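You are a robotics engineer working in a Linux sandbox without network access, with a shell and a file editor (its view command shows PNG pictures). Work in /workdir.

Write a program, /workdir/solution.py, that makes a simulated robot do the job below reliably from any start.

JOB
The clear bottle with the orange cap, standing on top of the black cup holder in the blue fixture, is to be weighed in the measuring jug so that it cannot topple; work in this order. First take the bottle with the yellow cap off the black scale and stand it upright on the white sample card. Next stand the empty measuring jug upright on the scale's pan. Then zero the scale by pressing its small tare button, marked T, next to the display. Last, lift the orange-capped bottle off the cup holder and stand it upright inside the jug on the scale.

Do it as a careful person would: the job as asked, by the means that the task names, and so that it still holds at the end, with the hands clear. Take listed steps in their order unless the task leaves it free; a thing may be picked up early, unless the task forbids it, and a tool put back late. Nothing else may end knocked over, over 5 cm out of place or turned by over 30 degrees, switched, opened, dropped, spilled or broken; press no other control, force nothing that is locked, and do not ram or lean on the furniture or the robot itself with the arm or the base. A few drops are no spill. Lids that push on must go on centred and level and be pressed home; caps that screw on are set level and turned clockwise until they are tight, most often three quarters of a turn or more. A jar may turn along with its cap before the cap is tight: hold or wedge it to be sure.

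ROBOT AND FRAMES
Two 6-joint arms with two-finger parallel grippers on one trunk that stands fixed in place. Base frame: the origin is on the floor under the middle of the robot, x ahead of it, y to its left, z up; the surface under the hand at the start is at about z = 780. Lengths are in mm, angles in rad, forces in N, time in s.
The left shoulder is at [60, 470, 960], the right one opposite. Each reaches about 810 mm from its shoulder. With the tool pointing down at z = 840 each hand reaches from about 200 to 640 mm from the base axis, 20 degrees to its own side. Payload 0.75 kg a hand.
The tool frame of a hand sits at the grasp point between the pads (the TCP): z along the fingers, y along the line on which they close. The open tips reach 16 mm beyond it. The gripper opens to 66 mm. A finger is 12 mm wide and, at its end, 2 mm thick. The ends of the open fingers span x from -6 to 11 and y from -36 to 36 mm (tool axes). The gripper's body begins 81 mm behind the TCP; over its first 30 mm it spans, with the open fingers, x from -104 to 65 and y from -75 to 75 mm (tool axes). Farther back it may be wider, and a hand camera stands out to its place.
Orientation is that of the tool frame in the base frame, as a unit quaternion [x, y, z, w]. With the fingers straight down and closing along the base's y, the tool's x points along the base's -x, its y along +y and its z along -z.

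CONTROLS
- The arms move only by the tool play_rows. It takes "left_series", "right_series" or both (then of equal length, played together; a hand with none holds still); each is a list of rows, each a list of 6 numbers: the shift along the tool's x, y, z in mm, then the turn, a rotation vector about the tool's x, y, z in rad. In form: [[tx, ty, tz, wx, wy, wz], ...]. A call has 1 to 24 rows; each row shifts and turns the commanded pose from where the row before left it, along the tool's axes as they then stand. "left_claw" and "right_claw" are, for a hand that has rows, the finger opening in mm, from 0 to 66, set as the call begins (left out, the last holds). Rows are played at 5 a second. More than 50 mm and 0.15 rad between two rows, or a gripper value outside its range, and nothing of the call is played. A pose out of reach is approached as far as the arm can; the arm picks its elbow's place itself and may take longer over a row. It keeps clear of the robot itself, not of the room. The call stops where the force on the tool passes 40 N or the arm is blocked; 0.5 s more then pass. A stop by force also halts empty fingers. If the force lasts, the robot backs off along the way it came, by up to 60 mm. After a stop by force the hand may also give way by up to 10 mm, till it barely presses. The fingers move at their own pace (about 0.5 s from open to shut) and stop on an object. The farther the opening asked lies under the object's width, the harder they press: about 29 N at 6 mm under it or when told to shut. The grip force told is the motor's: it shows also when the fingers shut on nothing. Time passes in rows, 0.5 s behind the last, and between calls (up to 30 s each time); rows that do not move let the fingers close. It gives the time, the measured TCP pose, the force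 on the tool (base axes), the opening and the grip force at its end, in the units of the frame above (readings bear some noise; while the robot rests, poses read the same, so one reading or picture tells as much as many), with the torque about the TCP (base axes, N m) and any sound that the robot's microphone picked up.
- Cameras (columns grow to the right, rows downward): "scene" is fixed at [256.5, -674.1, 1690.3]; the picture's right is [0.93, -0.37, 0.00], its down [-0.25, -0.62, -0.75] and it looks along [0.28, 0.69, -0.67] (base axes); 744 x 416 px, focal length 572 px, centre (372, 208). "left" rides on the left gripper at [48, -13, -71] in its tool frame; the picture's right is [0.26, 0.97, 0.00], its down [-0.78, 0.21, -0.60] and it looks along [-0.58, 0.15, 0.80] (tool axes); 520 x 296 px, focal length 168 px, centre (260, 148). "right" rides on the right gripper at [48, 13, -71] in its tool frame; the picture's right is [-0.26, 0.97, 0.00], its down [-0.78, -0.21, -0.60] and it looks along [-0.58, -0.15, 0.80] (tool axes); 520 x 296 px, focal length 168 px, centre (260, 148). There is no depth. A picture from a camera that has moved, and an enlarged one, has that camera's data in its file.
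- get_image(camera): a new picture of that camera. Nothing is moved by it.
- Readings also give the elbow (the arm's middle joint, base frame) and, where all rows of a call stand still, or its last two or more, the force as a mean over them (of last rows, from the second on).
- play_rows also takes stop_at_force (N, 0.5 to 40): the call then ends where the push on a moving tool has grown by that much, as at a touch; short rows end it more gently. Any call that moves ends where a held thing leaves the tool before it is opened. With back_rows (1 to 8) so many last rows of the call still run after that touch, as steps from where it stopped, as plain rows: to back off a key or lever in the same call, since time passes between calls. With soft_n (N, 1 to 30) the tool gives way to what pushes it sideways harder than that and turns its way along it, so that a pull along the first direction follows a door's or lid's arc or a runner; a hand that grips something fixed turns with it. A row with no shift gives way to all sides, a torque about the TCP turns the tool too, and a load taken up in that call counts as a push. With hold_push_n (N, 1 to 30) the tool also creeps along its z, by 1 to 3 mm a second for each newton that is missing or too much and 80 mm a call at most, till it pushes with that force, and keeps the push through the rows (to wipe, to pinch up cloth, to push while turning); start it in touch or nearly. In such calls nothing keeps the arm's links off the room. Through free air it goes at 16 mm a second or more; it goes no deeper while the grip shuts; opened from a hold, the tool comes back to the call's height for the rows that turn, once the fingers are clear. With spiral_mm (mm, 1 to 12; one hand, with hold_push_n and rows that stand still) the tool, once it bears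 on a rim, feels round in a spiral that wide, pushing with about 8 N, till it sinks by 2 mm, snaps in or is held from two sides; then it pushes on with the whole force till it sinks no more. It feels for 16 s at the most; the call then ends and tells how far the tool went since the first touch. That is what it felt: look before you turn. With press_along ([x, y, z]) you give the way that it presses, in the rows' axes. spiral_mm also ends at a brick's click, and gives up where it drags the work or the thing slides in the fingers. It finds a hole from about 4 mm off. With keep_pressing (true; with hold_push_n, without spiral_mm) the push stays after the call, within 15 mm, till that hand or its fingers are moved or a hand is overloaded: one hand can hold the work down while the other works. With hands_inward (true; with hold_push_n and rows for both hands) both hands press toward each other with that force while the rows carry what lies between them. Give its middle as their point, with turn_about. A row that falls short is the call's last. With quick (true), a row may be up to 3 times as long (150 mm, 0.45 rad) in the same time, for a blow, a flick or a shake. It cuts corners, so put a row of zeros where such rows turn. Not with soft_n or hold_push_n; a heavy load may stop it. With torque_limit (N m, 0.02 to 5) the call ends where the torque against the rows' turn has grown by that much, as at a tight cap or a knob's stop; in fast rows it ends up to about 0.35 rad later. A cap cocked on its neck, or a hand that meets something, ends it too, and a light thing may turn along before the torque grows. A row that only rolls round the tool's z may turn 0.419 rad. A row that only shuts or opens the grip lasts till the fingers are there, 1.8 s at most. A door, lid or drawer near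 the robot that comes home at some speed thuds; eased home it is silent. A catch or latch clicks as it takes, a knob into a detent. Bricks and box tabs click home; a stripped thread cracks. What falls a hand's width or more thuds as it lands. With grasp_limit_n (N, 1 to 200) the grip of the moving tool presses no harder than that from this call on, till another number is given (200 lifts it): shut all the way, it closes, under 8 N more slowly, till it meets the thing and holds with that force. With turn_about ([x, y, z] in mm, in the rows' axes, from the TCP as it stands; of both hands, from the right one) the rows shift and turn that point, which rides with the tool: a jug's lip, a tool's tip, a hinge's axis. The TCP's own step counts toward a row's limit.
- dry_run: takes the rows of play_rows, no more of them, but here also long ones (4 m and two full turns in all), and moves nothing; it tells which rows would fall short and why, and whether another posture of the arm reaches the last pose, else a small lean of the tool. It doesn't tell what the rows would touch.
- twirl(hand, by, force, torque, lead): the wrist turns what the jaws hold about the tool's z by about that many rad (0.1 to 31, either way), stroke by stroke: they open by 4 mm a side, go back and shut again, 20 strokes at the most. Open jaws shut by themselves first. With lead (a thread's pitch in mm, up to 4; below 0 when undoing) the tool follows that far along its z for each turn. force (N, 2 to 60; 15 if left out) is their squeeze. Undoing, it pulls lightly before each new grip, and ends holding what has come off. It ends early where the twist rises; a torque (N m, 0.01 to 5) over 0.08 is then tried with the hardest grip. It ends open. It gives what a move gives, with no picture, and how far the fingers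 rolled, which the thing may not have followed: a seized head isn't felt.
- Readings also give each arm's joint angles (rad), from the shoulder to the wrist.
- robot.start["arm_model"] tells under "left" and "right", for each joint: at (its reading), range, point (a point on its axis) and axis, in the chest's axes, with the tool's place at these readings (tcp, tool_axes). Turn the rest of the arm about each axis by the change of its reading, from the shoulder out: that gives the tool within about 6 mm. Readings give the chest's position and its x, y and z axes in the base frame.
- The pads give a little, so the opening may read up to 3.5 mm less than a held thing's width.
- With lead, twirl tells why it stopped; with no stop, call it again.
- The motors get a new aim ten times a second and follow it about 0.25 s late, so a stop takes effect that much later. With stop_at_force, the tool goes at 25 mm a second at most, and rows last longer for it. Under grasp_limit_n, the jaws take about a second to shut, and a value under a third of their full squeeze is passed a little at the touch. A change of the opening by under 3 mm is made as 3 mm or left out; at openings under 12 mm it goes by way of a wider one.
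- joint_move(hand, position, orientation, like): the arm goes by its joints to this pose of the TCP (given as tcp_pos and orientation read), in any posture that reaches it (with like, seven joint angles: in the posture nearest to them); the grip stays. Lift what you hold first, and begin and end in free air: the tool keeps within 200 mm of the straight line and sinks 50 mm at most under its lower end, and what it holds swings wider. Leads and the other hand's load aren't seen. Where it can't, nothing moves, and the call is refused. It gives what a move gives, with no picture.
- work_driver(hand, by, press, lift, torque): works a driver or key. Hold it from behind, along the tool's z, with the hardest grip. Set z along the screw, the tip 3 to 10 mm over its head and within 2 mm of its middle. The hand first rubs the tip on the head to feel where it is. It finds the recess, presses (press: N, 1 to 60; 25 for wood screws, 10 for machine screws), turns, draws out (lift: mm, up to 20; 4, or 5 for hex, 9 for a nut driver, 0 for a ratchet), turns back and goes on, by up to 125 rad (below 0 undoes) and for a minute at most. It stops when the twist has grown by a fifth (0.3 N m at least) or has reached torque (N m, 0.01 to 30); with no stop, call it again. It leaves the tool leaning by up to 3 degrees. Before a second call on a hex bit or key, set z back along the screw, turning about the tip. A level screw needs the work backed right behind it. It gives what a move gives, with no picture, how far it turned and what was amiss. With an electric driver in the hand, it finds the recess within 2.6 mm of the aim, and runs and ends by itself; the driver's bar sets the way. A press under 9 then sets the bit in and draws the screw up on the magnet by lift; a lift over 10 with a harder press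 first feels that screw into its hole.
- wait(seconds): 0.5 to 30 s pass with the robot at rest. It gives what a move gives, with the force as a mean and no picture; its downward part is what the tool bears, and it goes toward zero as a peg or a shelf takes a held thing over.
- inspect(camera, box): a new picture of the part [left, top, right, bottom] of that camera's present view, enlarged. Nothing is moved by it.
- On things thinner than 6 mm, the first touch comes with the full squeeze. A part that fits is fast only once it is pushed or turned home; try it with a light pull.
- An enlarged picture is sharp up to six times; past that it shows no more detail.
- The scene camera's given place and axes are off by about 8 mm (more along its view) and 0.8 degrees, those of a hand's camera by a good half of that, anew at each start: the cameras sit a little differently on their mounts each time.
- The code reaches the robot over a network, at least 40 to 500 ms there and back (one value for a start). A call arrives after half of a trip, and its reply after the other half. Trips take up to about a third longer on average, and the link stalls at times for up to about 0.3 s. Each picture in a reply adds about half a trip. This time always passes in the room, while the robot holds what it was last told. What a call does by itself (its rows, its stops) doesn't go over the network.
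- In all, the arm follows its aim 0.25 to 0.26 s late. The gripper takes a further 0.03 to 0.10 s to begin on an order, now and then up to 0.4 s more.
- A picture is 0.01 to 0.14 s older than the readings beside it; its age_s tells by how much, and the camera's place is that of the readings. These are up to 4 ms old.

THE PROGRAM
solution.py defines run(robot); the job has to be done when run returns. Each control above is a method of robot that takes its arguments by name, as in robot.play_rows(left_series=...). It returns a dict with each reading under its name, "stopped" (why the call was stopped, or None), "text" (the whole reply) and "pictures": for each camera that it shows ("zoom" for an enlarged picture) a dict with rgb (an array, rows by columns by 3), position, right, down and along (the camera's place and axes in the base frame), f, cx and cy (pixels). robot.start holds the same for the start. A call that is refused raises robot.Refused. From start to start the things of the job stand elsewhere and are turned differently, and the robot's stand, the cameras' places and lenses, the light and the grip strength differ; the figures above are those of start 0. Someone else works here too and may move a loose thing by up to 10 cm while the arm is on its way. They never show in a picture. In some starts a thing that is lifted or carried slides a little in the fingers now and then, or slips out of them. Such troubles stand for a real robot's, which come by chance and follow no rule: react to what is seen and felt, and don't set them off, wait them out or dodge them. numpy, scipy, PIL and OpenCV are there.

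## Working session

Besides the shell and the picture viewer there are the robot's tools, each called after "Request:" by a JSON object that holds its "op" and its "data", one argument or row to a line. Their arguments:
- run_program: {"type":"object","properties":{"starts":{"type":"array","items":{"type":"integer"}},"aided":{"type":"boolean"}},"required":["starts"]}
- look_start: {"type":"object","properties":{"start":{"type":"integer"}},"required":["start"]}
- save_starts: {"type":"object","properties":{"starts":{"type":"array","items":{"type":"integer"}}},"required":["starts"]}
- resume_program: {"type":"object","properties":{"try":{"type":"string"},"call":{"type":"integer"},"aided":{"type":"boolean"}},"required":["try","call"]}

Start 0 reads:
time: 0.0
left_tcp_pos: [240.0, 163.4, 1218.1]
left_orientation: [0.0, 1.0, 0.002, -0.001]
left_force: [-1.2, 1.0, -0.8]
left_torque: [0.03, 0.03, 0.02]
left_grip_width: 66.0
left_grasp_force: 0.1
left_joint angles: [1.04, 0.176, 0.0, 0.778, 0.002, 2.19, 1.04]
left_elbow: [116.1, 374.1, 1245.1]
right_tcp_pos: [300.7, -469.8, 1157.9]
right_orientation: [-0.002, 1.0, 0.001, -0.003]
right_force: [0.2, -0.2, -0.3]
right_torque: [-0.01, 0.03, -0.01]
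right_grip_width: 66.0
right_grasp_force: 0.1
right_joint angles: [0.0, -0.335, 0.0, 1.585, 0.002, 1.901, -0.003]
right_elbow: [18.0, -470.0, 1263.0]
chest position: [-0.1, 0.0, 960.1]
chest axes: [[1.0, 0.0, 0.0], [0.0, 1.0, 0.0], [0.0, 0.0, 1.0]]
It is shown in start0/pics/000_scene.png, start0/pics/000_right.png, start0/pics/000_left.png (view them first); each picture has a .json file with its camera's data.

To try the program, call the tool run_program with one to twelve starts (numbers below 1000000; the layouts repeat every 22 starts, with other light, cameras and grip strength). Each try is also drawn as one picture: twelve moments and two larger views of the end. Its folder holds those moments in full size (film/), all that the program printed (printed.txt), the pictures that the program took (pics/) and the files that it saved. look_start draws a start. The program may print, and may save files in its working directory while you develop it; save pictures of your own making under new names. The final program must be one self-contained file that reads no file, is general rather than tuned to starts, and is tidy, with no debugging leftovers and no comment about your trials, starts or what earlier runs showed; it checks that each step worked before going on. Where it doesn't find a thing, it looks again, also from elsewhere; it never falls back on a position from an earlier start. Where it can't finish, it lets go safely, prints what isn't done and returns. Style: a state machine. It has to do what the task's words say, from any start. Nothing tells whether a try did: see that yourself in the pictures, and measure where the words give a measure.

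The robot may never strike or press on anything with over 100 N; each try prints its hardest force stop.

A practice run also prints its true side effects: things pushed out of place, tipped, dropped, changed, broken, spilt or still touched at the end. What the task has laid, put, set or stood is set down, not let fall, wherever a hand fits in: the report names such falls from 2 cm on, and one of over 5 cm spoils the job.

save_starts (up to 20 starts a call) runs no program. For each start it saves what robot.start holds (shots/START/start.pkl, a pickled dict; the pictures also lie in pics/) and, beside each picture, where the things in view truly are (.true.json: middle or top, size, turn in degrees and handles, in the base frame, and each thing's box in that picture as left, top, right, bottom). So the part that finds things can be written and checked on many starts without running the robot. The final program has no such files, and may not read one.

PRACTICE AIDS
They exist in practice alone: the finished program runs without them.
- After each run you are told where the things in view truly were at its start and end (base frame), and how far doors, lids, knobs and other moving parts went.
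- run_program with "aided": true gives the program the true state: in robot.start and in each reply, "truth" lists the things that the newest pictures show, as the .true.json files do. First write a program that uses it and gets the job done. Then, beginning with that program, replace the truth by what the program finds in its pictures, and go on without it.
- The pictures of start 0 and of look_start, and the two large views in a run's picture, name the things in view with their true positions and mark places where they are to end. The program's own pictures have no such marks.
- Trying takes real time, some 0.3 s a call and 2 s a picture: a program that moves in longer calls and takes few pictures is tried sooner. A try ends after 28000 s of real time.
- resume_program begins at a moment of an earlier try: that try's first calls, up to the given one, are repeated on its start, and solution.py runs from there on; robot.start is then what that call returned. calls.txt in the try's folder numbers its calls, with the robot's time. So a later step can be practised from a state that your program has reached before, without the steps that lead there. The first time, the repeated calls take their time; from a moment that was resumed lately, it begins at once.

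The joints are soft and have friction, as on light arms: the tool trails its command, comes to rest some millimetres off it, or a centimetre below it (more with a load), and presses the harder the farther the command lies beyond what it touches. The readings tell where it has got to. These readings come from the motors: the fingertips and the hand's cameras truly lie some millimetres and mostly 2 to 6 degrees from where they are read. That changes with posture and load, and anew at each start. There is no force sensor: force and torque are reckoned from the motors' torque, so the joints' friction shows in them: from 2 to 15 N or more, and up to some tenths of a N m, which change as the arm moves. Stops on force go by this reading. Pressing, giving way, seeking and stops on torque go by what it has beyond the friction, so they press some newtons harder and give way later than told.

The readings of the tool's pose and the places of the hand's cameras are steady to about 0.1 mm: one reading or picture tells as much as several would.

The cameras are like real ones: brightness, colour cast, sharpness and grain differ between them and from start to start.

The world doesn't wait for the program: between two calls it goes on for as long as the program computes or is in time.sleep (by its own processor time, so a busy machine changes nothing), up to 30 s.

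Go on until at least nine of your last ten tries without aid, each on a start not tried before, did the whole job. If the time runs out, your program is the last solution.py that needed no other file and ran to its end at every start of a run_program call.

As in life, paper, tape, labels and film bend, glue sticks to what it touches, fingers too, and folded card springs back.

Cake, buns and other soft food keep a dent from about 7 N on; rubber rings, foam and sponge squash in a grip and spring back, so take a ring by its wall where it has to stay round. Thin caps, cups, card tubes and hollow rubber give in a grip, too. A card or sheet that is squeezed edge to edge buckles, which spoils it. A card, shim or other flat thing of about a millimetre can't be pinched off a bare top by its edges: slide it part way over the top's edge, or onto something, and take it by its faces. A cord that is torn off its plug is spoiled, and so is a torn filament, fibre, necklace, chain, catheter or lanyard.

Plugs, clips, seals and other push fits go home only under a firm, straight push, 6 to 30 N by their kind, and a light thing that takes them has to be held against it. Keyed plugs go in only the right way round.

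```bash
cd /workdir; ls -laR . | head -50; cat start0/pics/*.json; nproc; free -g; python3 -V; pip list 2>/dev/null
```

```text
.:
total 16
drwxr-xr-x  4 agent agent 4096 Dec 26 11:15 .
drwxr-xr-x 22 root  root  4096 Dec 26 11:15 ..
drwxr-xr-x  2 agent agent 4096 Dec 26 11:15 pics
drwxr-xr-x  3 agent agent 4096 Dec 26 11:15 start0

./pics:
total 8
drwxr-xr-x 2 agent agent 4096 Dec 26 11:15 .
drwxr-xr-x 4 agent agent 4096 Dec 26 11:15 ..

./start0:
total 12
drwxr-xr-x 3 agent agent 4096 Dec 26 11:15 .
drwxr-xr-x 4 agent agent 4096 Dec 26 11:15 ..
drwxr-xr-x 2 agent agent 4096 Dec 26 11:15 pics

./start0/pics:
total 884
drwxr-xr-x 2 agent agent   4096 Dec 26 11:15 .
drwxr-xr-x 3 agent agent   4096 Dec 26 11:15 ..
-rw-r--r-- 1 agent agent    195 Jan  1  1970 000_left.json
-rw-r--r-- 1 agent agent 208125 Jan  1  1970 000_left.png
-rw-r--r-- 1 agent agent    198 Jan  1  1970 000_right.json
-rw-r--r-- 1 agent agent 208541 Jan  1  1970 000_right.png
-rw-r--r-- 1 agent agent    195 Jan  1  1970 000_scene.json
-rw-r--r-- 1 agent agent 463786 Jan  1  1970 000_scene.png
{"position": [191.9, 151.7, 1289.2], "right": [-0.2572, 0.9664, 0.0046], "down": [0.7768, 0.204, 0.5958], "along": [0.5747, 0.1568, -0.8032], "f": 168.1, "cx": 260.0, "cy": 148.0, "age_s": 0.033}{"position": [252.3, -457.5, 1229.1], "right": [0.2519, 0.9677, -0.0003], "down": [0.7803, -0.203, 0.5915], "along": [0.5724, -0.1493, -0.8063], "f": 168.1, "cx": 260.0, "cy": 148.0, "age_s": 0.047}{"position": [256.5, -674.1, 1690.3], "right": [0.9291, -0.3699, 0.0], "down": [-0.2463, -0.6187, -0.746], "along": [0.2759, 0.6931, -0.666], "f": 571.5, "cx": 372.0, "cy": 208.0, "age_s": 0.105}2
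               total        used        free      shared  buff/cache   available
Mem:               3           0           3           0           0           3
Swap:              0           0           0
Python 3.13.15
```

View /workdir/start0/pics/000_scene.png

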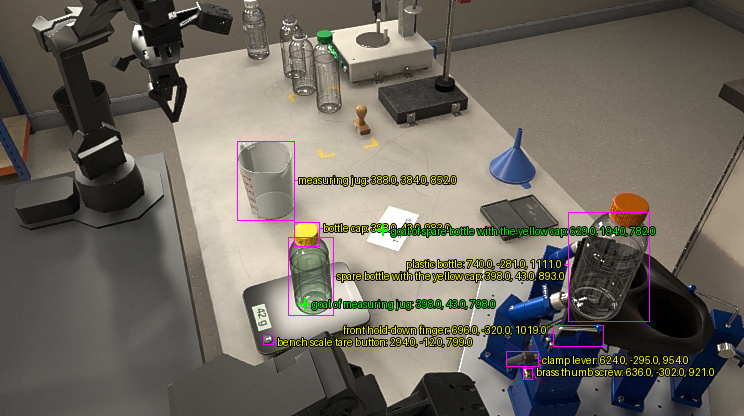

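View /workdir/start0/pics/000_right.png

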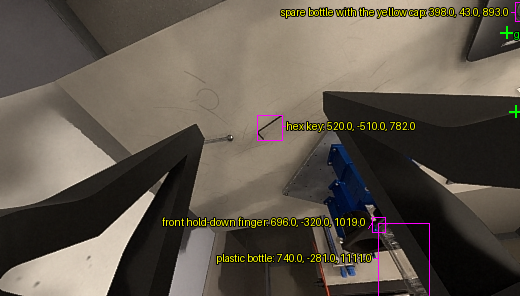

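View /workdir/start0/pics/000_left.png

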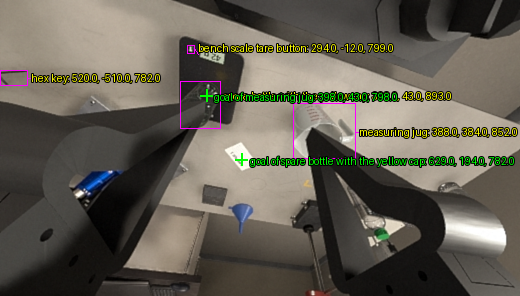

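Request:
{"op": "save_starts", "data": {
  "starts": [0,1,2,3,4,5,6,7,8,9,10,11,12,13,14,15,16,17,18,19]
}}

```text
shots/0: start.pkl, pics/000_scene.true.json, pics/000_right.true.json, pics/000_left.true.json
shots/1: start.pkl, pics/000_scene.true.json, pics/000_right.true.json, pics/000_left.true.json
shots/2: start.pkl, pics/000_scene.true.json, pics/000_right.true.json, pics/000_left.true.json
shots/3: start.pkl, pics/000_scene.true.json, pics/000_right.true.json, pics/000_left.true.json
shots/4: start.pkl, pics/000_scene.true.json, pics/000_right.true.json, pics/000_left.true.json
shots/5: start.pkl, pics/000_scene.true.json, pics/000_right.true.json, pics/000_left.true.json
shots/6: start.pkl, pics/000_scene.true.json, pics/000_right.true.json, pics/000_left.true.json
shots/7: start.pkl, pics/000_scene.true.json, pics/000_right.true.json, pics/000_left.true.json
shots/8: start.pkl, pics/000_scene.true.json, pics/000_right.true.json, pics/000_left.true.json
shots/9: start.pkl, pics/000_scene.true.json, pics/000_right.true.json, pics/000_left.true.json
shots/10: start.pkl, pics/000_scene.true.json, pics/000_right.true.json, pics/000_left.true.json
shots/11: start.pkl, pics/000_scene.true.json, pics/000_right.true.json, pics/000_left.true.json
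shots/12: start.pkl, pics/000_scene.true.json, pics/000_right.true.json, pics/000_left.true.json
shots/13: start.pkl, pics/000_scene.true.json, pics/000_right.true.json, pics/000_left.true.json
shots/14: start.pkl, pics/000_scene.true.json, pics/000_right.true.json, pics/000_left.true.json
shots/15: start.pkl, pics/000_scene.true.json, pics/000_right.true.json, pics/000_left.true.json
shots/16: start.pkl, pics/000_scene.true.json, pics/000_right.true.json, pics/000_left.true.json
shots/17: start.pkl, pics/000_scene.true.json, pics/000_right.true.json, pics/000_left.true.json
shots/18: start.pkl, pics/000_scene.true.json, pics/000_right.true.json, pics/000_left.true.json
shots/19: start.pkl, pics/000_scene.true.json, pics/000_right.true.json, pics/000_left.true.json
```

```bash
cd /workdir; ls -R shots | head -40; python3 -c "
import numpy, scipy, cv2, PIL
print(numpy.__version__, scipy.__version__, cv2.__version__, PIL.__version__)"; python3 -c "import torch" ; python3 -c "import sklearn"; python3 -c "import matplotlib"; which gcc g++ cc
```

```text
shots:
0
1
10
11
12
13
14
15
16
17
18
19
2
3
4
5
6
7
8
9

shots/0:
pics
start.pkl

shots/0/pics:
000_left.json
000_left.png
000_left.true.json
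000_right.json
000_right.png
000_right.true.json
000_scene.json
000_scene.png
000_scene.true.json

shots/1:
pics
start.pkl
2.3.5 1.16.1 4.12.0 12.3.0Traceback (most recent call last):
  File "<string>", line 1, in <module>
    import torch
ModuleNotFoundError: No module named 'torch'
Traceback (most recent call last):
  File "<string>", line 1, in <module>
    import sklearn
ModuleNotFoundError: No module named 'sklearn'
Traceback (most recent call last):
  File "<string>", line 1, in <module>
    import matplotlib
ModuleNotFoundError: No module named 'matplotlib'
which: no gcc in (/usr/local/sbin:/usr/local/bin:/usr/sbin:/usr/bin:/sbin:/bin)
which: no g++ in (/usr/local/sbin:/usr/local/bin:/usr/sbin:/usr/bin:/sbin:/bin)
which: no cc in (/usr/local/sbin:/usr/local/bin:/usr/sbin:/usr/bin:/sbin:/bin)
```

Request:
{"op": "save_starts", "data": {
  "starts": [20,21,22,23,24,25,26,27,28,29,30,31,32,33,34,35,36,37,38,39]
}}

```text
shots/20: start.pkl, pics/000_scene.true.json, pics/000_right.true.json, pics/000_left.true.json
shots/21: start.pkl, pics/000_scene.true.json, pics/000_right.true.json, pics/000_left.true.json
shots/22: start.pkl, pics/000_scene.true.json, pics/000_right.true.json, pics/000_left.true.json
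shots/23: start.pkl, pics/000_scene.true.json, pics/000_right.true.json, pics/000_left.true.json
shots/24: start.pkl, pics/000_scene.true.json, pics/000_right.true.json, pics/000_left.true.json
shots/25: start.pkl, pics/000_scene.true.json, pics/000_right.true.json, pics/000_left.true.json
shots/26: start.pkl, pics/000_scene.true.json, pics/000_right.true.json, pics/000_left.true.json
shots/27: start.pkl, pics/000_scene.true.json, pics/000_right.true.json, pics/000_left.true.json
shots/28: start.pkl, pics/000_scene.true.json, pics/000_right.true.json, pics/000_left.true.json
shots/29: start.pkl, pics/000_scene.true.json, pics/000_right.true.json, pics/000_left.true.json
shots/30: start.pkl, pics/000_scene.true.json, pics/000_right.true.json, pics/000_left.true.json
shots/31: start.pkl, pics/000_scene.true.json, pics/000_right.true.json, pics/000_left.true.json
shots/32: start.pkl, pics/000_scene.true.json, pics/000_right.true.json, pics/000_left.true.json
shots/33: start.pkl, pics/000_scene.true.json, pics/000_right.true.json, pics/000_left.true.json
shots/34: start.pkl, pics/000_scene.true.json, pics/000_right.true.json, pics/000_left.true.json
shots/35: start.pkl, pics/000_scene.true.json, pics/000_right.true.json, pics/000_left.true.json
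shots/36: start.pkl, pics/000_scene.true.json, pics/000_right.true.json, pics/000_left.true.json
shots/37: start.pkl, pics/000_scene.true.json, pics/000_right.true.json, pics/000_left.true.json
shots/38: start.pkl, pics/000_scene.true.json, pics/000_right.true.json, pics/000_left.true.json
shots/39: start.pkl, pics/000_scene.true.json, pics/000_right.true.json, pics/000_left.true.json
```

```bash
cd /workdir; cat shots/0/pics/000_scene.true.json; echo; cat shots/0/pics/000_left.true.json; echo; python3 -c "
import pickle
s=pickle.load(open('shots/0/start.pkl','rb'))
for k,v in s.items():
    if k=='pictures':
        for c,p in v.items(): print(c,{a:(b.shape if a=='rgb' else b) for a,b in p.items()})
    else: print(k,repr(v))
"
```

```text
{"time_s": 0.0, "things": [{"name": "spare bottle with the yellow cap", "centre": [398.0, 43.0, 893.0], "size": [73.0, 73.0, 191.0], "yaw": -90.0, "tilt": 0, "foot_top_z": [798.0, 989.0], "box": [288, 237, 333, 315]}, {"name": "test card", "top": [629.0, 194.0, 782.0], "size": [120.0, 70.0], "yaw": -140.0}, {"name": "measuring jug", "centre": [388.0, 384.0, 852.0], "size": [173.0, 120.0, 145.0], "yaw": 108.0, "tilt": 0, "foot_top_z": [780.0, 925.0], "handles": [[363.0, 460.0, 860.0]], "box": [237, 141, 294, 220]}, {"name": "bench scale pan", "top": [398.0, 43.0, 798.0], "size": [146.0, 140.0], "yaw": -90.0}, {"name": "bench scale tare button", "centre": [294.0, -12.0, 799.0], "handles": [[294.0, -12.0, 801.0]], "moves": "slides", "axis": [0.0, 0.0, -1.0], "now": -0.0, "shut_open": [0.0, 2.0], "box": [263, 335, 273, 344]}, {"name": "plastic bottle", "centre": [740.0, -281.0, 1111.0], "size": [73.0, 73.0, 191.0], "yaw": 44.0, "tilt": 0, "foot_top_z": [1016.0, 1207.0], "box": [568, 212, 649, 321]}, {"name": "bottle cap", "centre": [398.0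, 43.0, 983.0], "size": [42.0, 42.0, 18.0], "yaw": -90.0, "tilt": 0, "foot_top_z": [974.0, 992.0], "box": [294, 222, 319, 246]}, {"name": "clamp lever", "centre": [624.0, -295.0, 954.0], "handles": [[623.0, -284.0, 934.0]], "moves": "turns", "axis": [-0.97, 0.26, 0.0], "pivot": [638.0, -310.0, 973.0], "now": 0.0, "shut_open": [0.0, 75.0], "box": [506, 351, 538, 366]}, {"name": "hex key", "centre": [520.0, -510.0, 782.0], "size": [95.0, 36.0, 5.0], "yaw": -70.0, "tilt": 0, "foot_top_z": [780.0, 785.0], "handles": [[503.0, -506.0, 782.0]]}, {"name": "brass thumb screw", "centre": [636.0, -302.0, 921.0], "handles": [[635.0, -302.0, 921.0]], "moves": "turns", "axis": [-0.97, 0.26, 0.0], "pivot": [643.0, -304.0, 921.0], "now": 0.0, "shut_open": [0.0, 360.0], "box": [523, 368, 532, 379]}, {"name": "front hold-down finger", "centre": [696.0, -320.0, 1019.0], "handles": [[714.0, -328.0, 1027.0]], "moves": "turns", "axis": [0.0, 0.0, -1.0], "pivot": [665.0, -307.0, 981.0], "now": 0.0, "shut_open": [0.0, 80.0], "box": [553, 325, 603, 346]}]}
{"time_s": 0.0, "things": [{"name": "spare bottle with the yellow cap", "centre": [398.0, 43.0, 893.0], "size": [73.0, 73.0, 191.0], "yaw": -90.0, "tilt": 0, "foot_top_z": [798.0, 989.0], "box": [180, 81, 220, 128]}, {"name": "test card", "top": [629.0, 194.0, 782.0], "size": [120.0, 70.0], "yaw": -140.0}, {"name": "measuring jug", "centre": [388.0, 384.0, 852.0], "size": [173.0, 120.0, 145.0], "yaw": 108.0, "tilt": 0, "foot_top_z": [780.0, 925.0], "handles": [[363.0, 460.0, 860.0]], "box": [293, 103, 355, 158]}, {"name": "bench scale pan", "top": [398.0, 43.0, 798.0], "size": [146.0, 140.0], "yaw": -90.0}, {"name": "bench scale tare button", "centre": [294.0, -12.0, 799.0], "handles": [[294.0, -12.0, 801.0]], "moves": "slides", "axis": [0.0,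 0.0, -1.0], "now": -0.0, "shut_open": [0.0, 2.0], "box": [187, 45, 194, 53]}, {"name": "plastic bottle", "centre": [740.0, -281.0, 1111.0], "size": [73.0, 73.0, 191.0], "yaw": 44.0, "tilt": 0, "foot_top_z": [1016.0, 1207.0]}, {"name": "bottle cap", "centre": [398.0, 43.0, 983.0], "size": [42.0, 42.0, 18.0], "yaw": -90.0, "tilt": 0, "foot_top_z": [974.0, 992.0]}, {"name": "clamp lever", "centre": [624.0, -295.0, 954.0], "handles": [[623.0, -284.0, 934.0]], "moves": "turns", "axis": [-0.97, 0.26, 0.0], "pivot": [638.0, -310.0, 973.0], "now": 0.0, "shut_open": [0.0, 75.0]}, {"name": "hex key", "centre": [520.0, -510.0, 782.0], "size": [95.0, 36.0, 5.0], "yaw": -70.0, "tilt": 0, "foot_top_z": [780.0, 785.0], "handles": [[503.0, -506.0, 782.0]], "box": [0, 70, 27, 85]}, {"name": "brass thumb screw", "centre": [636.0, -302.0, 921.0], "handles": [[635.0, -302.0, 921.0]], "moves": "turns", "axis": [-0.97, 0.26, 0.0], "pivot": [643.0, -304.0, 921.0], "now": 0.0, "shut_open": [0.0, 360.0]}, {"name": "front hold-down finger", "centre": [696.0, -320.0, 1019.0], "handles": [[714.0, -328.0, 1027.0]], "moves": "turns", "axis": [0.0, 0.0, -1.0], "pivot": [665.0, -307.0, 981.0], "now": 0.0, "shut_open": [0.0, 80.0]}]}
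stopped None
text 'time: 0.0\nleft_tcp_pos: [240.0, 163.4, 1218.1]\nleft_orientation: [0.0, 1.0, 0.002, -0.001]\nleft_force: [-1.2, 1.0, -0.8]\nleft_torque: [0.03, 0.03, 0.02]\nleft_grip_width: 66.0\nleft_grasp_force: 0.1\nleft_joint angles: [1.04, 0.176, 0.0, 0.778, 0.002, 2.19, 1.04]\nleft_elbow: [116.1, 374.1, 1245.1]\nright_tcp_pos: [300.7, -469.8, 1157.9]\nright_orientation: [-0.002, 1.0, 0.001, -0.003]\nright_force: [0.2, -0.2, -0.3]\nright_torque: [-0.01, 0.03, -0.01]\nright_grip_width: 66.0\nright_grasp_force: 0.1\nright_joint angles: [0.0, -0.335, 0.0, 1.585, 0.002, 1.901, -0.003]\nright_elbow: [18.0, -470.0, 1263.0]\nchest position: [-0.1, 0.0, 960.1]\nchest axes: [[1.0, 0.0, 0.0], [0.0, 1.0, 0.0], [0.0, 0.0, 1.0]]'
time 0.0
left_tcp_pos [240.0, 163.4, 1218.1]
left_orientation [0.0, 1.0, 0.002, -0.001]
left_force [-1.2, 1.0, -0.8]
left_torque [0.03, 0.03, 0.02]
left_grip_width 66.0
left_grasp_force 0.1
left_joint angles [1.04, 0.176, 0.0, 0.778, 0.002, 2.19, 1.04]
left_elbow [116.1, 374.1, 1245.1]
right_tcp_pos [300.7, -469.8, 1157.9]
right_orientation [-0.002, 1.0, 0.001, -0.003]
right_force [0.2, -0.2, -0.3]
right_torque [-0.01, 0.03, -0.01]
right_grip_width 66.0
right_grasp_force 0.1
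right_joint angles [0.0, -0.335, 0.0, 1.585, 0.002, 1.901, -0.003]
right_elbow [18.0, -470.0, 1263.0]
chest position [-0.1, 0.0, 960.1]
chest axes [[1.0, 0.0, 0.0], [0.0, 1.0, 0.0], [0.0, 0.0, 1.0]]
scene {'position': array([ 256.5, -674.1, 1690.3]), 'right': array([ 0.9291, -0.3699,  0.    ]), 'down': array([-0.2463, -0.6187, -0.746 ]), 'along': array([ 0.2759,  0.6931, -0.666 ]), 'f': 571.5, 'cx': 372.0, 'cy': 208.0, 'age_s': 0.105, 'rgb': (416, 744, 3)}
right {'position': array([ 252.3, -457.5, 1229.1]), 'right': array([ 2.519e-01,  9.677e-01, -3.000e-04]), 'down': array([ 0.7803, -0.203 ,  0.5915]), 'along': array([ 0.5724, -0.1493, -0.8063]), 'f': 168.1, 'cx': 260.0, 'cy': 148.0, 'age_s': 0.047, 'rgb': (296, 520, 3)}
left {'position': array([ 191.9,  151.7, 1289.2]), 'right': array([-0.2572,  0.9664,  0.0046]), 'down': array([0.7768, 0.204 , 0.5958]), 'along': array([ 0.5747,  0.1568, -0.8032]), 'f': 168.1, 'cx': 260.0, 'cy': 148.0, 'age_s': 0.033, 'rgb': (296, 520, 3)}
arm_model {'left': {'at': [1.03952, 0.17698, 0.00017, 0.77911, 0.0014, 2.19004, 1.03952], 'range': [[-3.05433, 3.05433], [-1.81514, 1.22173], [0.0, 0.0], [0.03491, 3.10669], [-3.05433, 3.05433], [-1.8326, 2.19911], [-3.05433, 3.05433]], 'point': [[60.0, 470.0, -48.0], [60.0, 470.0, 0.0], [60.0, 470.0, 0.0], [116.5, 373.9, 284.8], [199.2, 233.0, 400.2], [240.6, 162.6, 457.8], [240.3, 163.0, 353.1]], 'axis': [[0.0, 0.0, -1.0], [0.8622, 0.5066, 0.0], [0.0, 0.0, 0.0], [0.8622, 0.5066, 0.0], [-0.4139, 0.7044, -0.5767], [0.8626, 0.506, -0.0011], [0.0033, -0.0034, 1.0]], 'slides': [False, False, False, False, False, False, False], 'tcp': [240.1, 163.3, 258.1], 'tool_axes': [[-1.0, -0.0001, 0.0025], [-0.0001, 1.0, 0.0034], [-0.0025, 0.0034, -1.0]]}, 'right': {'at': [0.0, -0.33528, 0.0, 1.58424, 0.00105, 1.90014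, -0.00349], 'range': [[-3.05433, 3.05433], [-1.81514, 1.22173], [0.0, 0.0], [0.03491, 3.10669], [-3.05433, 3.05433], [-1.8326, 2.19911], [-3.05433, 3.05433]], 'point': [[60.0, -470.0, -48.1], [60.0, -470.0, 0.0], [60.0, -470.0, 0.0], [17.5, -470.0, 302.9], [207.2, -470.0, 366.2], [302.1, -470.0, 397.8], [301.3, -469.9, 293.1]], 'axis': [[0.0, 0.0, 1.0], [0.0001, 1.0, 0.0], [0.0, 0.0, 0.0], [0.0001, 1.0, 0.0], [0.9486, 0.0, 0.3164], [-0.0003, 1.0, 0.001], [-0.0074, 0.001, -1.0]], 'slides': [False, False, False, False, False, False, False], 'tcp': [300.7, -469.8, 198.1], 'tool_axes': [[-1.0, -0.0029, 0.0066], [-0.0029, 1.0, 0.001], [-0.0066, 0.001, -1.0]]}}
```

```bash
cd /workdir; mkdir -p w; cat > w/summ.py <<'E'
import pickle,json,numpy as np
for i in range(40):
    s=pickle.load(open(f'shots/{i}/start.pkl','rb'))
    T={}
    for c in ('scene','left','right'):
        for t in json.load(open(f'shots/{i}/pics/000_{c}.true.json'))['things']: T[t['name']]=t
    def g(n,k='centre'):
        t=T.get(n)
        if not t: return 'none'
        p=t.get('centre',t.get('top'))
        return f"{[int(x) for x in p]} {t.get('yaw','')}"
    print(i,'Y',g('spare bottle with the yellow cap'),'card',g('test card'),'jug',g('measuring jug'),'pan',g('bench scale pan'),'T',g('bench scale tare button'),'O',g('plastic bottle'))
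print()
for i in range(40):
    s=pickle.load(open(f'shots/{i}/start.pkl','rb'))
    T={}
    for c in ('scene','left','right'):
        for t in json.load(open(f'shots/{i}/pics/000_{c}.true.json'))['things']: T[t['name']]=t
    p=s['pictures']['scene']
    print(i,s['left_tcp_pos'],s['right_tcp_pos'],s['chest position'],p['position'],p['along'],p['f'],s['pictures']['left']['f'],[T[n]['size'] for n in ('spare bottle with the yellow cap','measuring jug','plastic bottle','test card','bench scale pan') if n in T], len(T))
E
python3 w/summ.py
python3 - <<'E'
from PIL import Image
import pickle
for k in range(3):
    im=Image.new('RGB',(744*2,416*4))
    for j in range(8):
        i=k*8+j
        s=pickle.load(open(f'/workdir/shots/{i}/start.pkl','rb'))
        im.paste(Image.fromarray(s['pictures']['scene']['rgb']),((j%2)*744,(j//2)*416))
    im.save(f'/workdir/w/m{k}.png')
E
```

```text
0 Y [398, 43, 893] -90.0 card [629, 194, 782] -140.0 jug [388, 384, 852] 108.0 pan [398, 43, 798] -90.0 T [294, -12, 799]  O [740, -281, 1111] 44.0
1 Y [398, -79, 893] -90.0 card [702, 154, 782] 50.0 jug [404, 172, 852] -23.0 pan [398, -79, 798] -90.0 T [294, -134, 799]  O [749, -339, 1111] -122.0
2 Y [398, -193, 893] -90.0 card [586, 161, 782] -14.0 jug [367, 94, 852] -162.0 pan [398, -193, 798] -90.0 T [294, -248, 799]  O [772, -377, 1111] 142.0
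3 Y [398, -160, 893] -90.0 card [653, 239, 782] 48.0 jug [320, 103, 852] -20.0 pan [398, -160, 798] -90.0 T [294, -215, 799]  O [779, -402, 1111] -66.0
4 Y [398, -74, 893] -90.0 card [719, 295, 782] 163.0 jug [452, 290, 852] 80.0 pan [398, -74, 798] -90.0 T [294, -129, 799]  O [759, -265, 1111] -2.0
5 Y [398, -185, 893] -90.0 card [702, 168, 782] -136.0 jug [443, 29, 852] -56.0 pan [398, -185, 798] -90.0 T [294, -240, 799]  O [739, -288, 1111] 38.0
6 Y [398, 42, 893] -90.0 card [604, 304, 782] -1.0 jug [331, 248, 852] 16.0 pan [398, 42, 798] -90.0 T [294, -13, 799]  O [755, -318, 1111] -102.0
7 Y [337, -130, 893] -90.0 card [501, 238, 782] 54.0 jug [303, 208, 852] 110.0 pan [337, -130, 798] -90.0 T none O [771, -307, 1111] -127.0
8 Y [398, -118, 893] -90.0 card [687, 143, 782] -41.0 jug [365, 236, 852] -12.0 pan [398, -118, 798] -90.0 T [294, -173, 799]  O [731, -190, 1111] 175.0
9 Y [398, 68, 893] -90.0 card [723, 382, 782] -178.0 jug [346, 359, 852] 170.0 pan [398, 68, 798] -90.0 T [294, 13, 799]  O [761, -282, 1111] 18.0
10 Y [398, -271, 893] -90.0 card [608, 44, 782] 77.0 jug [405, -64, 852] 24.0 pan [398, -271, 798] -90.0 T [294, -326, 799]  O [737, -285, 1111] 69.0
11 Y [398, -74, 893] -90.0 card [652, 302, 782] -58.0 jug [297, 166, 852] 180.0 pan [398, -74, 798] -90.0 T [294, -129, 799]  O [748, -284, 1111] 47.0
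12 Y [398, -153, 893] -90.0 card [639, 126, 782] -12.0 jug [389, 104, 852] 38.0 pan [398, -153, 798] -90.0 T [294, -208, 799]  O [762, -393, 1111] 82.0
13 Y [398, -17, 893] -90.0 card [703, 304, 782] -103.0 jug [441, 320, 852] -110.0 pan [398, -17, 798] -90.0 T [294, -72, 799]  O [745, -248, 1111] -180.0
14 Y [398, -81, 893] -90.0 card [640, 300, 782] 56.0 jug [389, 167, 852] -169.0 pan [398, -81, 798] -90.0 T [294, -136, 799]  O [749, -258, 1111] 41.0
15 Y [398, -96, 893] -90.0 card [665, 262, 782] 111.0 jug [425, 236, 852] 81.0 pan [398, -96, 798] -90.0 T [294, -151, 799]  O [742, -262, 1111] -74.0
16 Y [398, 70, 893] -90.0 card [648, 290, 782] -93.0 jug [362, 261, 852] 157.0 pan [398, 70, 798] -90.0 T [294, 15, 799]  O [735, -239, 1111] 68.0
17 Y [398, -312, 893] -90.0 card [571, 70, 782] 114.0 jug [287, -54, 852] -177.0 pan [398, -312, 798] -90.0 T [294, -367, 799]  O [768, -314, 1111] 102.0
18 Y [398, -202, 893] -90.0 card [582, 239, 782] -8.0 jug [375, 41, 852] -168.0 pan [398, -202, 798] -90.0 T [294, -257, 799]  O [744, -256, 1111] -106.0
19 Y [398, -244, 893] -90.0 card [554, 42, 782] -27.0 jug [357, 30, 852] 140.0 pan [398, -244, 798] -90.0 T [294, -299, 799]  O [761, -350, 1111] 144.0
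20 Y [311, -180, 893] -90.0 card [657, 111, 782] -11.0 jug [351, 148, 852] -139.0 pan [311, -180, 798] -90.0 T none O [775, -351, 1111] 41.0
21 Y [398, -23, 893] -90.0 card [569, 169, 782] -165.0 jug [360, 305, 852] -27.0 pan [398, -23, 798] -90.0 T [294, -78, 799]  O [767, -274, 1111] -121.0
22 Y [398, 43, 893] -90.0 card [629, 194, 782] -140.0 jug [388, 384, 852] 108.0 pan [398, 43, 798] -90.0 T [294, -12, 799]  O [740, -281, 1111] 44.0
23 Y [398, -79, 893] -90.0 card [702, 154, 782] 50.0 jug [404, 172, 852] -23.0 pan [398, -79, 798] -90.0 T [294, -134, 799]  O [749, -339, 1111] -122.0
24 Y [398, -193, 893] -90.0 card [586, 161, 782] -14.0 jug [367, 93, 852] -162.0 pan [398, -193, 798] -90.0 T [294, -248, 799]  O [772, -377, 1111] 142.0
25 Y [398, -160, 893] -90.0 card [653, 239, 782] 48.0 jug [320, 103, 852] -20.0 pan [398, -160, 798] -90.0 T [294, -215, 799]  O [779, -402, 1111] -66.0
26 Y [398, -74, 893] -90.0 card [719, 295, 782] 163.0 jug [452, 290, 852] 80.0 pan [398, -74, 798] -90.0 T none O [759, -265, 1111] -2.0
27 Y [398, -185, 893] -90.0 card [702, 168, 782] -136.0 jug [443, 29, 852] -56.0 pan [398, -185, 798] -90.0 T [294, -240, 799]  O [739, -288, 1111] 38.0
28 Y [398, 42, 893] -90.0 card [604, 304, 782] -1.0 jug [331, 248, 852] 16.0 pan [398, 42, 798] -90.0 T none O [755, -318, 1111] -102.0
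29 Y [337, -130, 893] -90.0 card [501, 238, 782] 54.0 jug [303, 208, 852] 110.0 pan [337, -130, 798] -90.0 T none O [771, -307, 1111] -127.0
30 Y [398, -118, 893] -90.0 card [687, 143, 782] -41.0 jug [365, 236, 852] -12.0 pan [398, -118, 798] -90.0 T [294, -173, 799]  O [731, -190, 1111] 175.0
31 Y [398, 68, 893] -90.0 card [723, 382, 782] -178.0 jug [346, 359, 852] 170.0 pan [398, 68, 798] -90.0 T [294, 13, 799]  O [761, -282, 1111] 18.0
32 Y [398, -271, 893] -90.0 card [608, 44, 782] 77.0 jug [405, -64, 852] 24.0 pan [398, -271, 798] -90.0 T [294, -326, 799]  O [737, -284, 1111] 69.0
33 Y [398, -74, 893] -90.0 card [652, 302, 782] -58.0 jug [297, 166, 852] 180.0 pan [398, -74, 798] -90.0 T none O [748, -284, 1111] 47.0
34 Y [398, -153, 893] -90.0 card [639, 126, 782] -12.0 jug [389, 104, 852] 38.0 pan [398, -153, 798] -90.0 T [294, -208, 799]  O [762, -393, 1111] 82.0
35 Y [398, -17, 893] -90.0 card [703, 304, 782] -103.0 jug [441, 320, 852] -110.0 pan [398, -17, 798] -90.0 T none O [745, -248, 1111] -180.0
36 Y [398, -81, 893] -90.0 card [640, 300, 782] 56.0 jug [389, 167, 852] -169.0 pan [398, -81, 798] -90.0 T [294, -136, 799]  O [749, -258, 1111] 41.0
37 Y [398, -96, 893] -90.0 card [665, 262, 782] 111.0 jug [425, 236, 852] 81.0 pan [398, -96, 798] -90.0 T [294, -151, 799]  O [742, -262, 1111] -74.0
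38 Y [398, 70, 893] -90.0 card [648, 290, 782] -93.0 jug [362, 261, 852] 157.0 pan [398, 70, 798] -90.0 T [294, 15, 799]  O [735, -239, 1111] 68.0
39 Y [398, -312, 893] -90.0 card [571, 70, 782] 114.0 jug [287, -54, 852] -177.0 pan [398, -312, 798] -90.0 T [294, -367, 799]  O [768, -315, 1111] 102.0

0 [240.0, 163.4, 1218.1] [300.7, -469.8, 1157.9] [-0.1, 0.0, 960.1] [ 256.5 -674.1 1690.3] [ 0.2759  0.6931 -0.666 ] 571.5 168.1 [[73.0, 73.0, 191.0], [173.0, 120.0, 145.0], [73.0, 73.0, 191.0], [120.0, 70.0], [146.0, 140.0]] 11
1 [300.6, 470.1, 1157.8] [300.2, -470.2, 1158.2] [-0.1, -0.4, 960.0] [1155.2 1227.1 2045.7] [-0.3914 -0.7007 -0.5965] 571.5 168.1 [[73.0, 73.0, 191.0], [173.0, 120.0, 145.0], [73.0, 73.0, 191.0], [120.0, 70.0], [146.0, 140.0]] 10
2 [300.5, 469.7, 1158.0] [300.4, -470.4, 1158.3] [-0.1, -0.1, 959.9] [ 344.   622.  1843.8] [ 0.055  -0.6514 -0.7567] 488.6 168.1 [[73.0, 73.0, 191.0], [173.0, 120.0, 145.0], [73.0, 73.0, 191.0], [120.0, 70.0], [146.0, 140.0]] 11
3 [300.2, 469.9, 1158.3] [300.3, -470.4, 1158.1] [0.1, -0.0, 959.9] [ 424.2  622.6 1873.5] [-0.0201 -0.6002 -0.7996] 436.8 168.1 [[73.0, 73.0, 191.0], [173.0, 120.0, 145.0], [73.0, 73.0, 191.0], [120.0, 70.0], [146.0, 140.0]] 11
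4 [300.4, 470.0, 1158.6] [300.8, -469.6, 1158.2] [-0.0, 0.0, 960.0] [ 238.8 -593.1 1737.5] [ 0.2952  0.6041 -0.7402] 525.0 168.1 [[73.0, 73.0, 191.0], [173.0, 120.0, 145.0], [73.0, 73.0, 191.0], [120.0, 70.0], [146.0, 140.0]] 11
5 [300.6, 470.2, 1158.0] [288.9, -205.6, 1218.9] [-0.1, 0.1, 960.1] [1225.9  780.3 1851.5] [-0.5498 -0.5492 -0.6294] 571.5 168.1 [[73.0, 73.0, 191.0], [173.0, 120.0, 145.0], [73.0, 73.0, 191.0], [120.0, 70.0], [146.0, 140.0]] 10
6 [291.9, 200.4, 1217.5] [300.6, -470.3, 1158.2] [-0.1, 0.0, 960.0] [ 368.4 -832.3 2060.5] [ 0.1001  0.6439 -0.7586] 571.5 168.1 [[73.0, 73.0, 191.0], [173.0, 120.0, 145.0], [73.0, 73.0, 191.0], [120.0, 70.0], [146.0, 140.0]] 11
7 [300.7, 469.7, 1157.7] [300.6, -469.8, 1158.0] [0.1, 0.1, 960.0] [ 861.4  707.7 1588.2] [-0.4198 -0.6837 -0.5969] 505.9 168.1 [[73.0, 73.0, 191.0], [173.0, 120.0, 145.0], [73.0, 73.0, 191.0], [120.0, 70.0], [146.0, 140.0]] 11
8 [300.5, 469.6, 1158.3] [300.5, -470.3, 1158.0] [0.0, 0.0, 959.9] [ 665.   675.9 1611.8] [-0.2572 -0.6725 -0.694 ] 536.4 168.1 [[73.0, 73.0, 191.0], [173.0, 120.0, 145.0], [73.0, 73.0, 191.0], [120.0, 70.0], [146.0, 140.0]] 8
9 [282.3, 214.4, 1218.5] [300.7, -470.1, 1158.9] [0.0, -0.2, 960.1] [ 236.4 -552.4 1812.6] [ 0.3158  0.5718 -0.7572] 571.5 168.1 [[73.0, 73.0, 191.0], [173.0, 120.0, 145.0], [73.0, 73.0, 191.0], [120.0, 70.0], [146.0, 140.0]] 9
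10 [300.6, 469.7, 1158.4] [300.7, -291.5, 1219.5] [-0.0, 0.0, 960.0] [ 932.2  395.  1813.9] [-0.3952 -0.519  -0.7579] 547.3 168.1 [[73.0, 73.0, 191.0], [173.0, 120.0, 145.0], [73.0, 73.0, 191.0], [120.0, 70.0], [146.0, 140.0]] 12
11 [300.1, 470.0, 1157.7] [300.4, -470.1, 1158.4] [0.1, -0.2, 960.0] [  26.9 -544.7 1718.7] [ 0.4464  0.4955 -0.7451] 493.7 168.1 [[73.0, 73.0, 191.0], [173.0, 120.0, 145.0], [73.0, 73.0, 191.0], [120.0, 70.0], [146.0, 140.0]] 11
12 [300.4, 470.0, 1158.5] [286.1, -209.4, 1218.7] [-0.0, -0.1, 960.2] [-191.8 -382.5 1769. ] [ 0.5763  0.2928 -0.763 ] 560.9 168.1 [[73.0, 73.0, 191.0], [173.0, 120.0, 145.0], [73.0, 73.0, 191.0], [120.0, 70.0], [146.0, 140.0]] 8
13 [300.6, 470.1, 1157.7] [300.5, -470.3, 1158.3] [-0.0, -0.0, 960.0] [ 966.  -109.3 1762.9] [-0.5477  0.0718 -0.8336] 495.7 168.1 [[73.0, 73.0, 191.0], [173.0, 120.0, 145.0], [73.0, 73.0, 191.0], [120.0, 70.0], [146.0, 140.0]] 9
14 [300.6, 469.4, 1157.7] [300.4, -470.6, 1158.6] [0.2, 0.2, 960.0] [ 730.4  518.6 1759.8] [-0.2276 -0.5456 -0.8065] 363.2 168.1 [[73.0, 73.0, 191.0], [173.0, 120.0, 145.0], [73.0, 73.0, 191.0], [120.0, 70.0], [146.0, 140.0]] 10
15 [300.3, 469.5, 1158.1] [300.6, -470.1, 1158.4] [-0.0, -0.0, 960.1] [ 856.   481.3 1713. ] [-0.3559 -0.529  -0.7704] 380.2 168.1 [[73.0, 73.0, 191.0], [173.0, 120.0, 145.0], [73.0, 73.0, 191.0], [120.0, 70.0], [146.0, 140.0]] 10
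16 [300.2, 470.3, 1157.6] [300.1, -470.6, 1158.3] [-0.0, -0.2, 960.0] [ 489.5 -723.1 1608.5] [-0.0018  0.7345 -0.6786] 530.3 168.1 [[73.0, 73.0, 191.0], [173.0, 120.0, 145.0], [73.0, 73.0, 191.0], [120.0, 70.0], [146.0, 140.0]] 9
17 [300.1, 470.3, 1158.1] [266.5, -234.1, 1219.4] [0.0, -0.1, 959.9] [ 456.2  851.3 2109.2] [-0.022  -0.6498 -0.7598] 571.5 168.1 [[73.0, 73.0, 191.0], [173.0, 120.0, 145.0], [73.0, 73.0, 191.0], [120.0, 70.0], [146.0, 140.0]] 9
18 [300.6, 470.3, 1158.2] [300.7, -470.2, 1158.2] [-0.0, 0.1, 960.0] [ 852.8  346.6 1782.1] [-0.3679 -0.4544 -0.8112] 418.6 168.1 [[73.0, 73.0, 191.0], [173.0, 120.0, 145.0], [73.0, 73.0, 191.0], [120.0, 70.0], [146.0, 140.0]] 13
19 [300.4, 469.9, 1158.1] [297.1, -295.2, 1219.7] [-0.1, -0.0, 959.9] [ 702.3  734.6 1738.5] [-0.254  -0.7145 -0.6519] 571.5 168.1 [[73.0, 73.0, 191.0], [173.0, 120.0, 145.0], [73.0, 73.0, 191.0], [120.0, 70.0], [146.0, 140.0]] 11
20 [300.1, 469.8, 1157.8] [300.6, -470.6, 1158.4] [0.0, 0.1, 959.9] [ 749.4  512.8 1863.4] [-0.2628 -0.5618 -0.7844] 501.5 168.1 [[73.0, 73.0, 191.0], [173.0, 120.0, 145.0], [73.0, 73.0, 191.0], [120.0, 70.0], [146.0, 140.0]] 13
21 [300.4, 470.3, 1158.2] [300.1, -469.9, 1158.2] [-0.0, -0.1, 960.1] [ 460.6 -587.3 1788.2] [ 0.0526  0.6698 -0.7407] 564.1 168.1 [[73.0, 73.0, 191.0], [173.0, 120.0, 145.0], [73.0, 73.0, 191.0], [120.0, 70.0], [146.0, 140.0]] 9
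22 [279.8, 218.0, 1219.5] [300.7, -469.9, 1158.1] [0.1, -0.1, 959.9] [ 420.5 -737.3 1643.3] [ 0.0839  0.7194 -0.6895] 493.8 168.1 [[73.0, 73.0, 191.0], [173.0, 120.0, 145.0], [73.0, 73.0, 191.0], [120.0, 70.0], [146.0, 140.0]] 11
23 [300.5, 470.1, 1158.0] [300.3, -470.4, 1158.2] [0.1, -0.0, 960.0] [1054.9  935.7 1777.2] [-0.4407 -0.6812 -0.5845] 571.5 168.1 [[73.0, 73.0, 191.0], [173.0, 120.0, 145.0], [73.0, 73.0, 191.0], [120.0, 70.0], [146.0, 140.0]] 11
24 [300.5, 469.7, 1158.0] [271.7, -227.7, 1219.7] [-0.0, 0.1, 960.1] [1331.8 -372.5 2027.1] [-0.6236  0.2512 -0.7402] 571.5 168.1 [[73.0, 73.0, 191.0], [173.0, 120.0, 145.0], [73.0, 73.0, 191.0], [120.0, 70.0], [146.0, 140.0]] 9
25 [300.2, 469.9, 1158.4] [300.4, -470.4, 1157.9] [-0.1, -0.1, 960.0] [ 505.8  884.3 1605.8] [-0.0966 -0.7997 -0.5926] 481.4 168.1 [[73.0, 73.0, 191.0], [173.0, 120.0, 145.0], [73.0, 73.0, 191.0], [120.0, 70.0], [146.0, 140.0]] 11
26 [300.2, 469.8, 1158.3] [300.9, -469.8, 1158.1] [0.0, 0.1, 959.9] [ 696.   806.7 1452.9] [-0.2807 -0.7777 -0.5625] 417.3 168.1 [[73.0, 73.0, 191.0], [173.0, 120.0, 145.0], [73.0, 73.0, 191.0], [120.0, 70.0], [146.0, 140.0]] 9
27 [300.5, 470.3, 1158.0] [300.4, -470.5, 1158.2] [-0.1, -0.1, 960.1] [ 192.4 -528.2 1795.9] [ 0.3337  0.4575 -0.8242] 452.8 168.1 [[73.0, 73.0, 191.0], [173.0, 120.0, 145.0], [73.0, 73.0, 191.0], [120.0, 70.0], [146.0, 140.0]] 13
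28 [300.4, 470.7, 1158.5] [300.5, -470.2, 1158.1] [0.0, -0.0, 960.1] [ 913.8  738.  2018.5] [-0.3389 -0.5516 -0.7622] 544.8 168.1 [[73.0, 73.0, 191.0], [173.0, 120.0, 145.0], [73.0, 73.0, 191.0], [120.0, 70.0], [146.0, 140.0]] 8
29 [300.6, 469.5, 1157.9] [300.4, -469.9, 1157.9] [-0.2, -0.0, 960.1] [ 624.7  645.  1768.6] [-0.1772 -0.6115 -0.7712] 495.5 168.1 [[73.0, 73.0, 191.0], [173.0, 120.0, 145.0], [73.0, 73.0, 191.0], [120.0, 70.0], [146.0, 140.0]] 11
30 [300.6, 469.5, 1158.4] [300.4, -470.0, 1158.2] [0.0, -0.0, 959.9] [ 843.2  573.5 1615.1] [-0.4654 -0.5759 -0.6721] 444.5 168.1 [[73.0, 73.0, 191.0], [173.0, 120.0, 145.0], [73.0, 73.0, 191.0], [120.0, 70.0], [146.0, 140.0]] 8
31 [281.9, 215.2, 1218.3] [300.6, -470.3, 1158.7] [-0.0, -0.0, 960.0] [ 356.2 1034.5 1827.4] [ 0.0786 -0.7462 -0.6611] 531.1 168.1 [[73.0, 73.0, 191.0], [173.0, 120.0, 145.0], [73.0, 73.0, 191.0], [120.0, 70.0], [146.0, 140.0]] 9
32 [300.2, 469.8, 1158.1] [296.0, -345.6, 1220.1] [0.0, 0.0, 959.9] [ 881.9  660.  1674.4] [-0.4582 -0.6415 -0.6153] 563.0 168.1 [[73.0, 73.0, 191.0], [173.0, 120.0, 145.0], [73.0, 73.0, 191.0], [120.0, 70.0], [146.0, 140.0]] 12
33 [300.2, 469.9, 1157.7] [300.3, -470.1, 1158.1] [0.1, -0.0, 959.9] [ 767.5  799.4 1466. ] [-0.3417 -0.7518 -0.5639] 426.1 168.1 [[73.0, 73.0, 191.0], [173.0, 120.0, 145.0], [73.0, 73.0, 191.0], [120.0, 70.0], [146.0, 140.0]] 9
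34 [300.3, 470.1, 1158.7] [299.9, -470.6, 1158.1] [-0.0, -0.1, 959.9] [ 827.9  539.9 1805.3] [-0.3127 -0.5914 -0.7432] 501.4 168.1 [[73.0, 73.0, 191.0], [173.0, 120.0, 145.0], [73.0, 73.0, 191.0], [120.0, 70.0], [146.0, 140.0]] 10
35 [300.8, 469.9, 1158.0] [300.4, -470.4, 1158.3] [0.0, 0.1, 960.0] [ 553.6  544.5 1764.1] [-0.0897 -0.5183 -0.8505] 400.2 168.1 [[73.0, 73.0, 191.0], [173.0, 120.0, 145.0], [73.0, 73.0, 191.0], [120.0, 70.0], [146.0, 140.0]] 9
36 [300.7, 469.7, 1158.1] [300.6, -470.7, 1158.3] [-0.0, -0.0, 960.0] [ 703.3  621.2 1690.6] [-0.2462 -0.5697 -0.7841] 434.9 168.1 [[73.0, 73.0, 191.0], [173.0, 120.0, 145.0], [73.0, 73.0, 191.0], [120.0, 70.0], [146.0, 140.0]] 10
37 [300.2, 469.7, 1158.2] [300.7, -470.0, 1158.2] [0.1, -0.0, 959.9] [ 738.9  551.8 1724.5] [-0.2548 -0.5764 -0.7764] 378.7 168.1 [[73.0, 73.0, 191.0], [173.0, 120.0, 145.0], [73.0, 73.0, 191.0], [120.0, 70.0], [146.0, 140.0]] 10
38 [300.7, 470.5, 1158.1] [300.3, -470.5, 1158.4] [0.2, -0.0, 960.1] [1122.5 -107.9 1623.3] [-0.7142  0.0741 -0.696 ] 559.5 168.1 [[73.0, 73.0, 191.0], [173.0, 120.0, 145.0], [73.0, 73.0, 191.0], [120.0, 70.0], [146.0, 140.0]] 9
39 [300.4, 470.4, 1158.2] [281.0, -310.5, 1220.0] [-0.0, -0.0, 960.0] [ 929.   696.4 1614.2] [-0.4828 -0.6717 -0.5619] 571.5 168.1 [[73.0, 73.0, 191.0], [173.0, 120.0, 145.0], [73.0, 73.0, 191.0], [120.0, 70.0], [146.0, 140.0]] 11
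```

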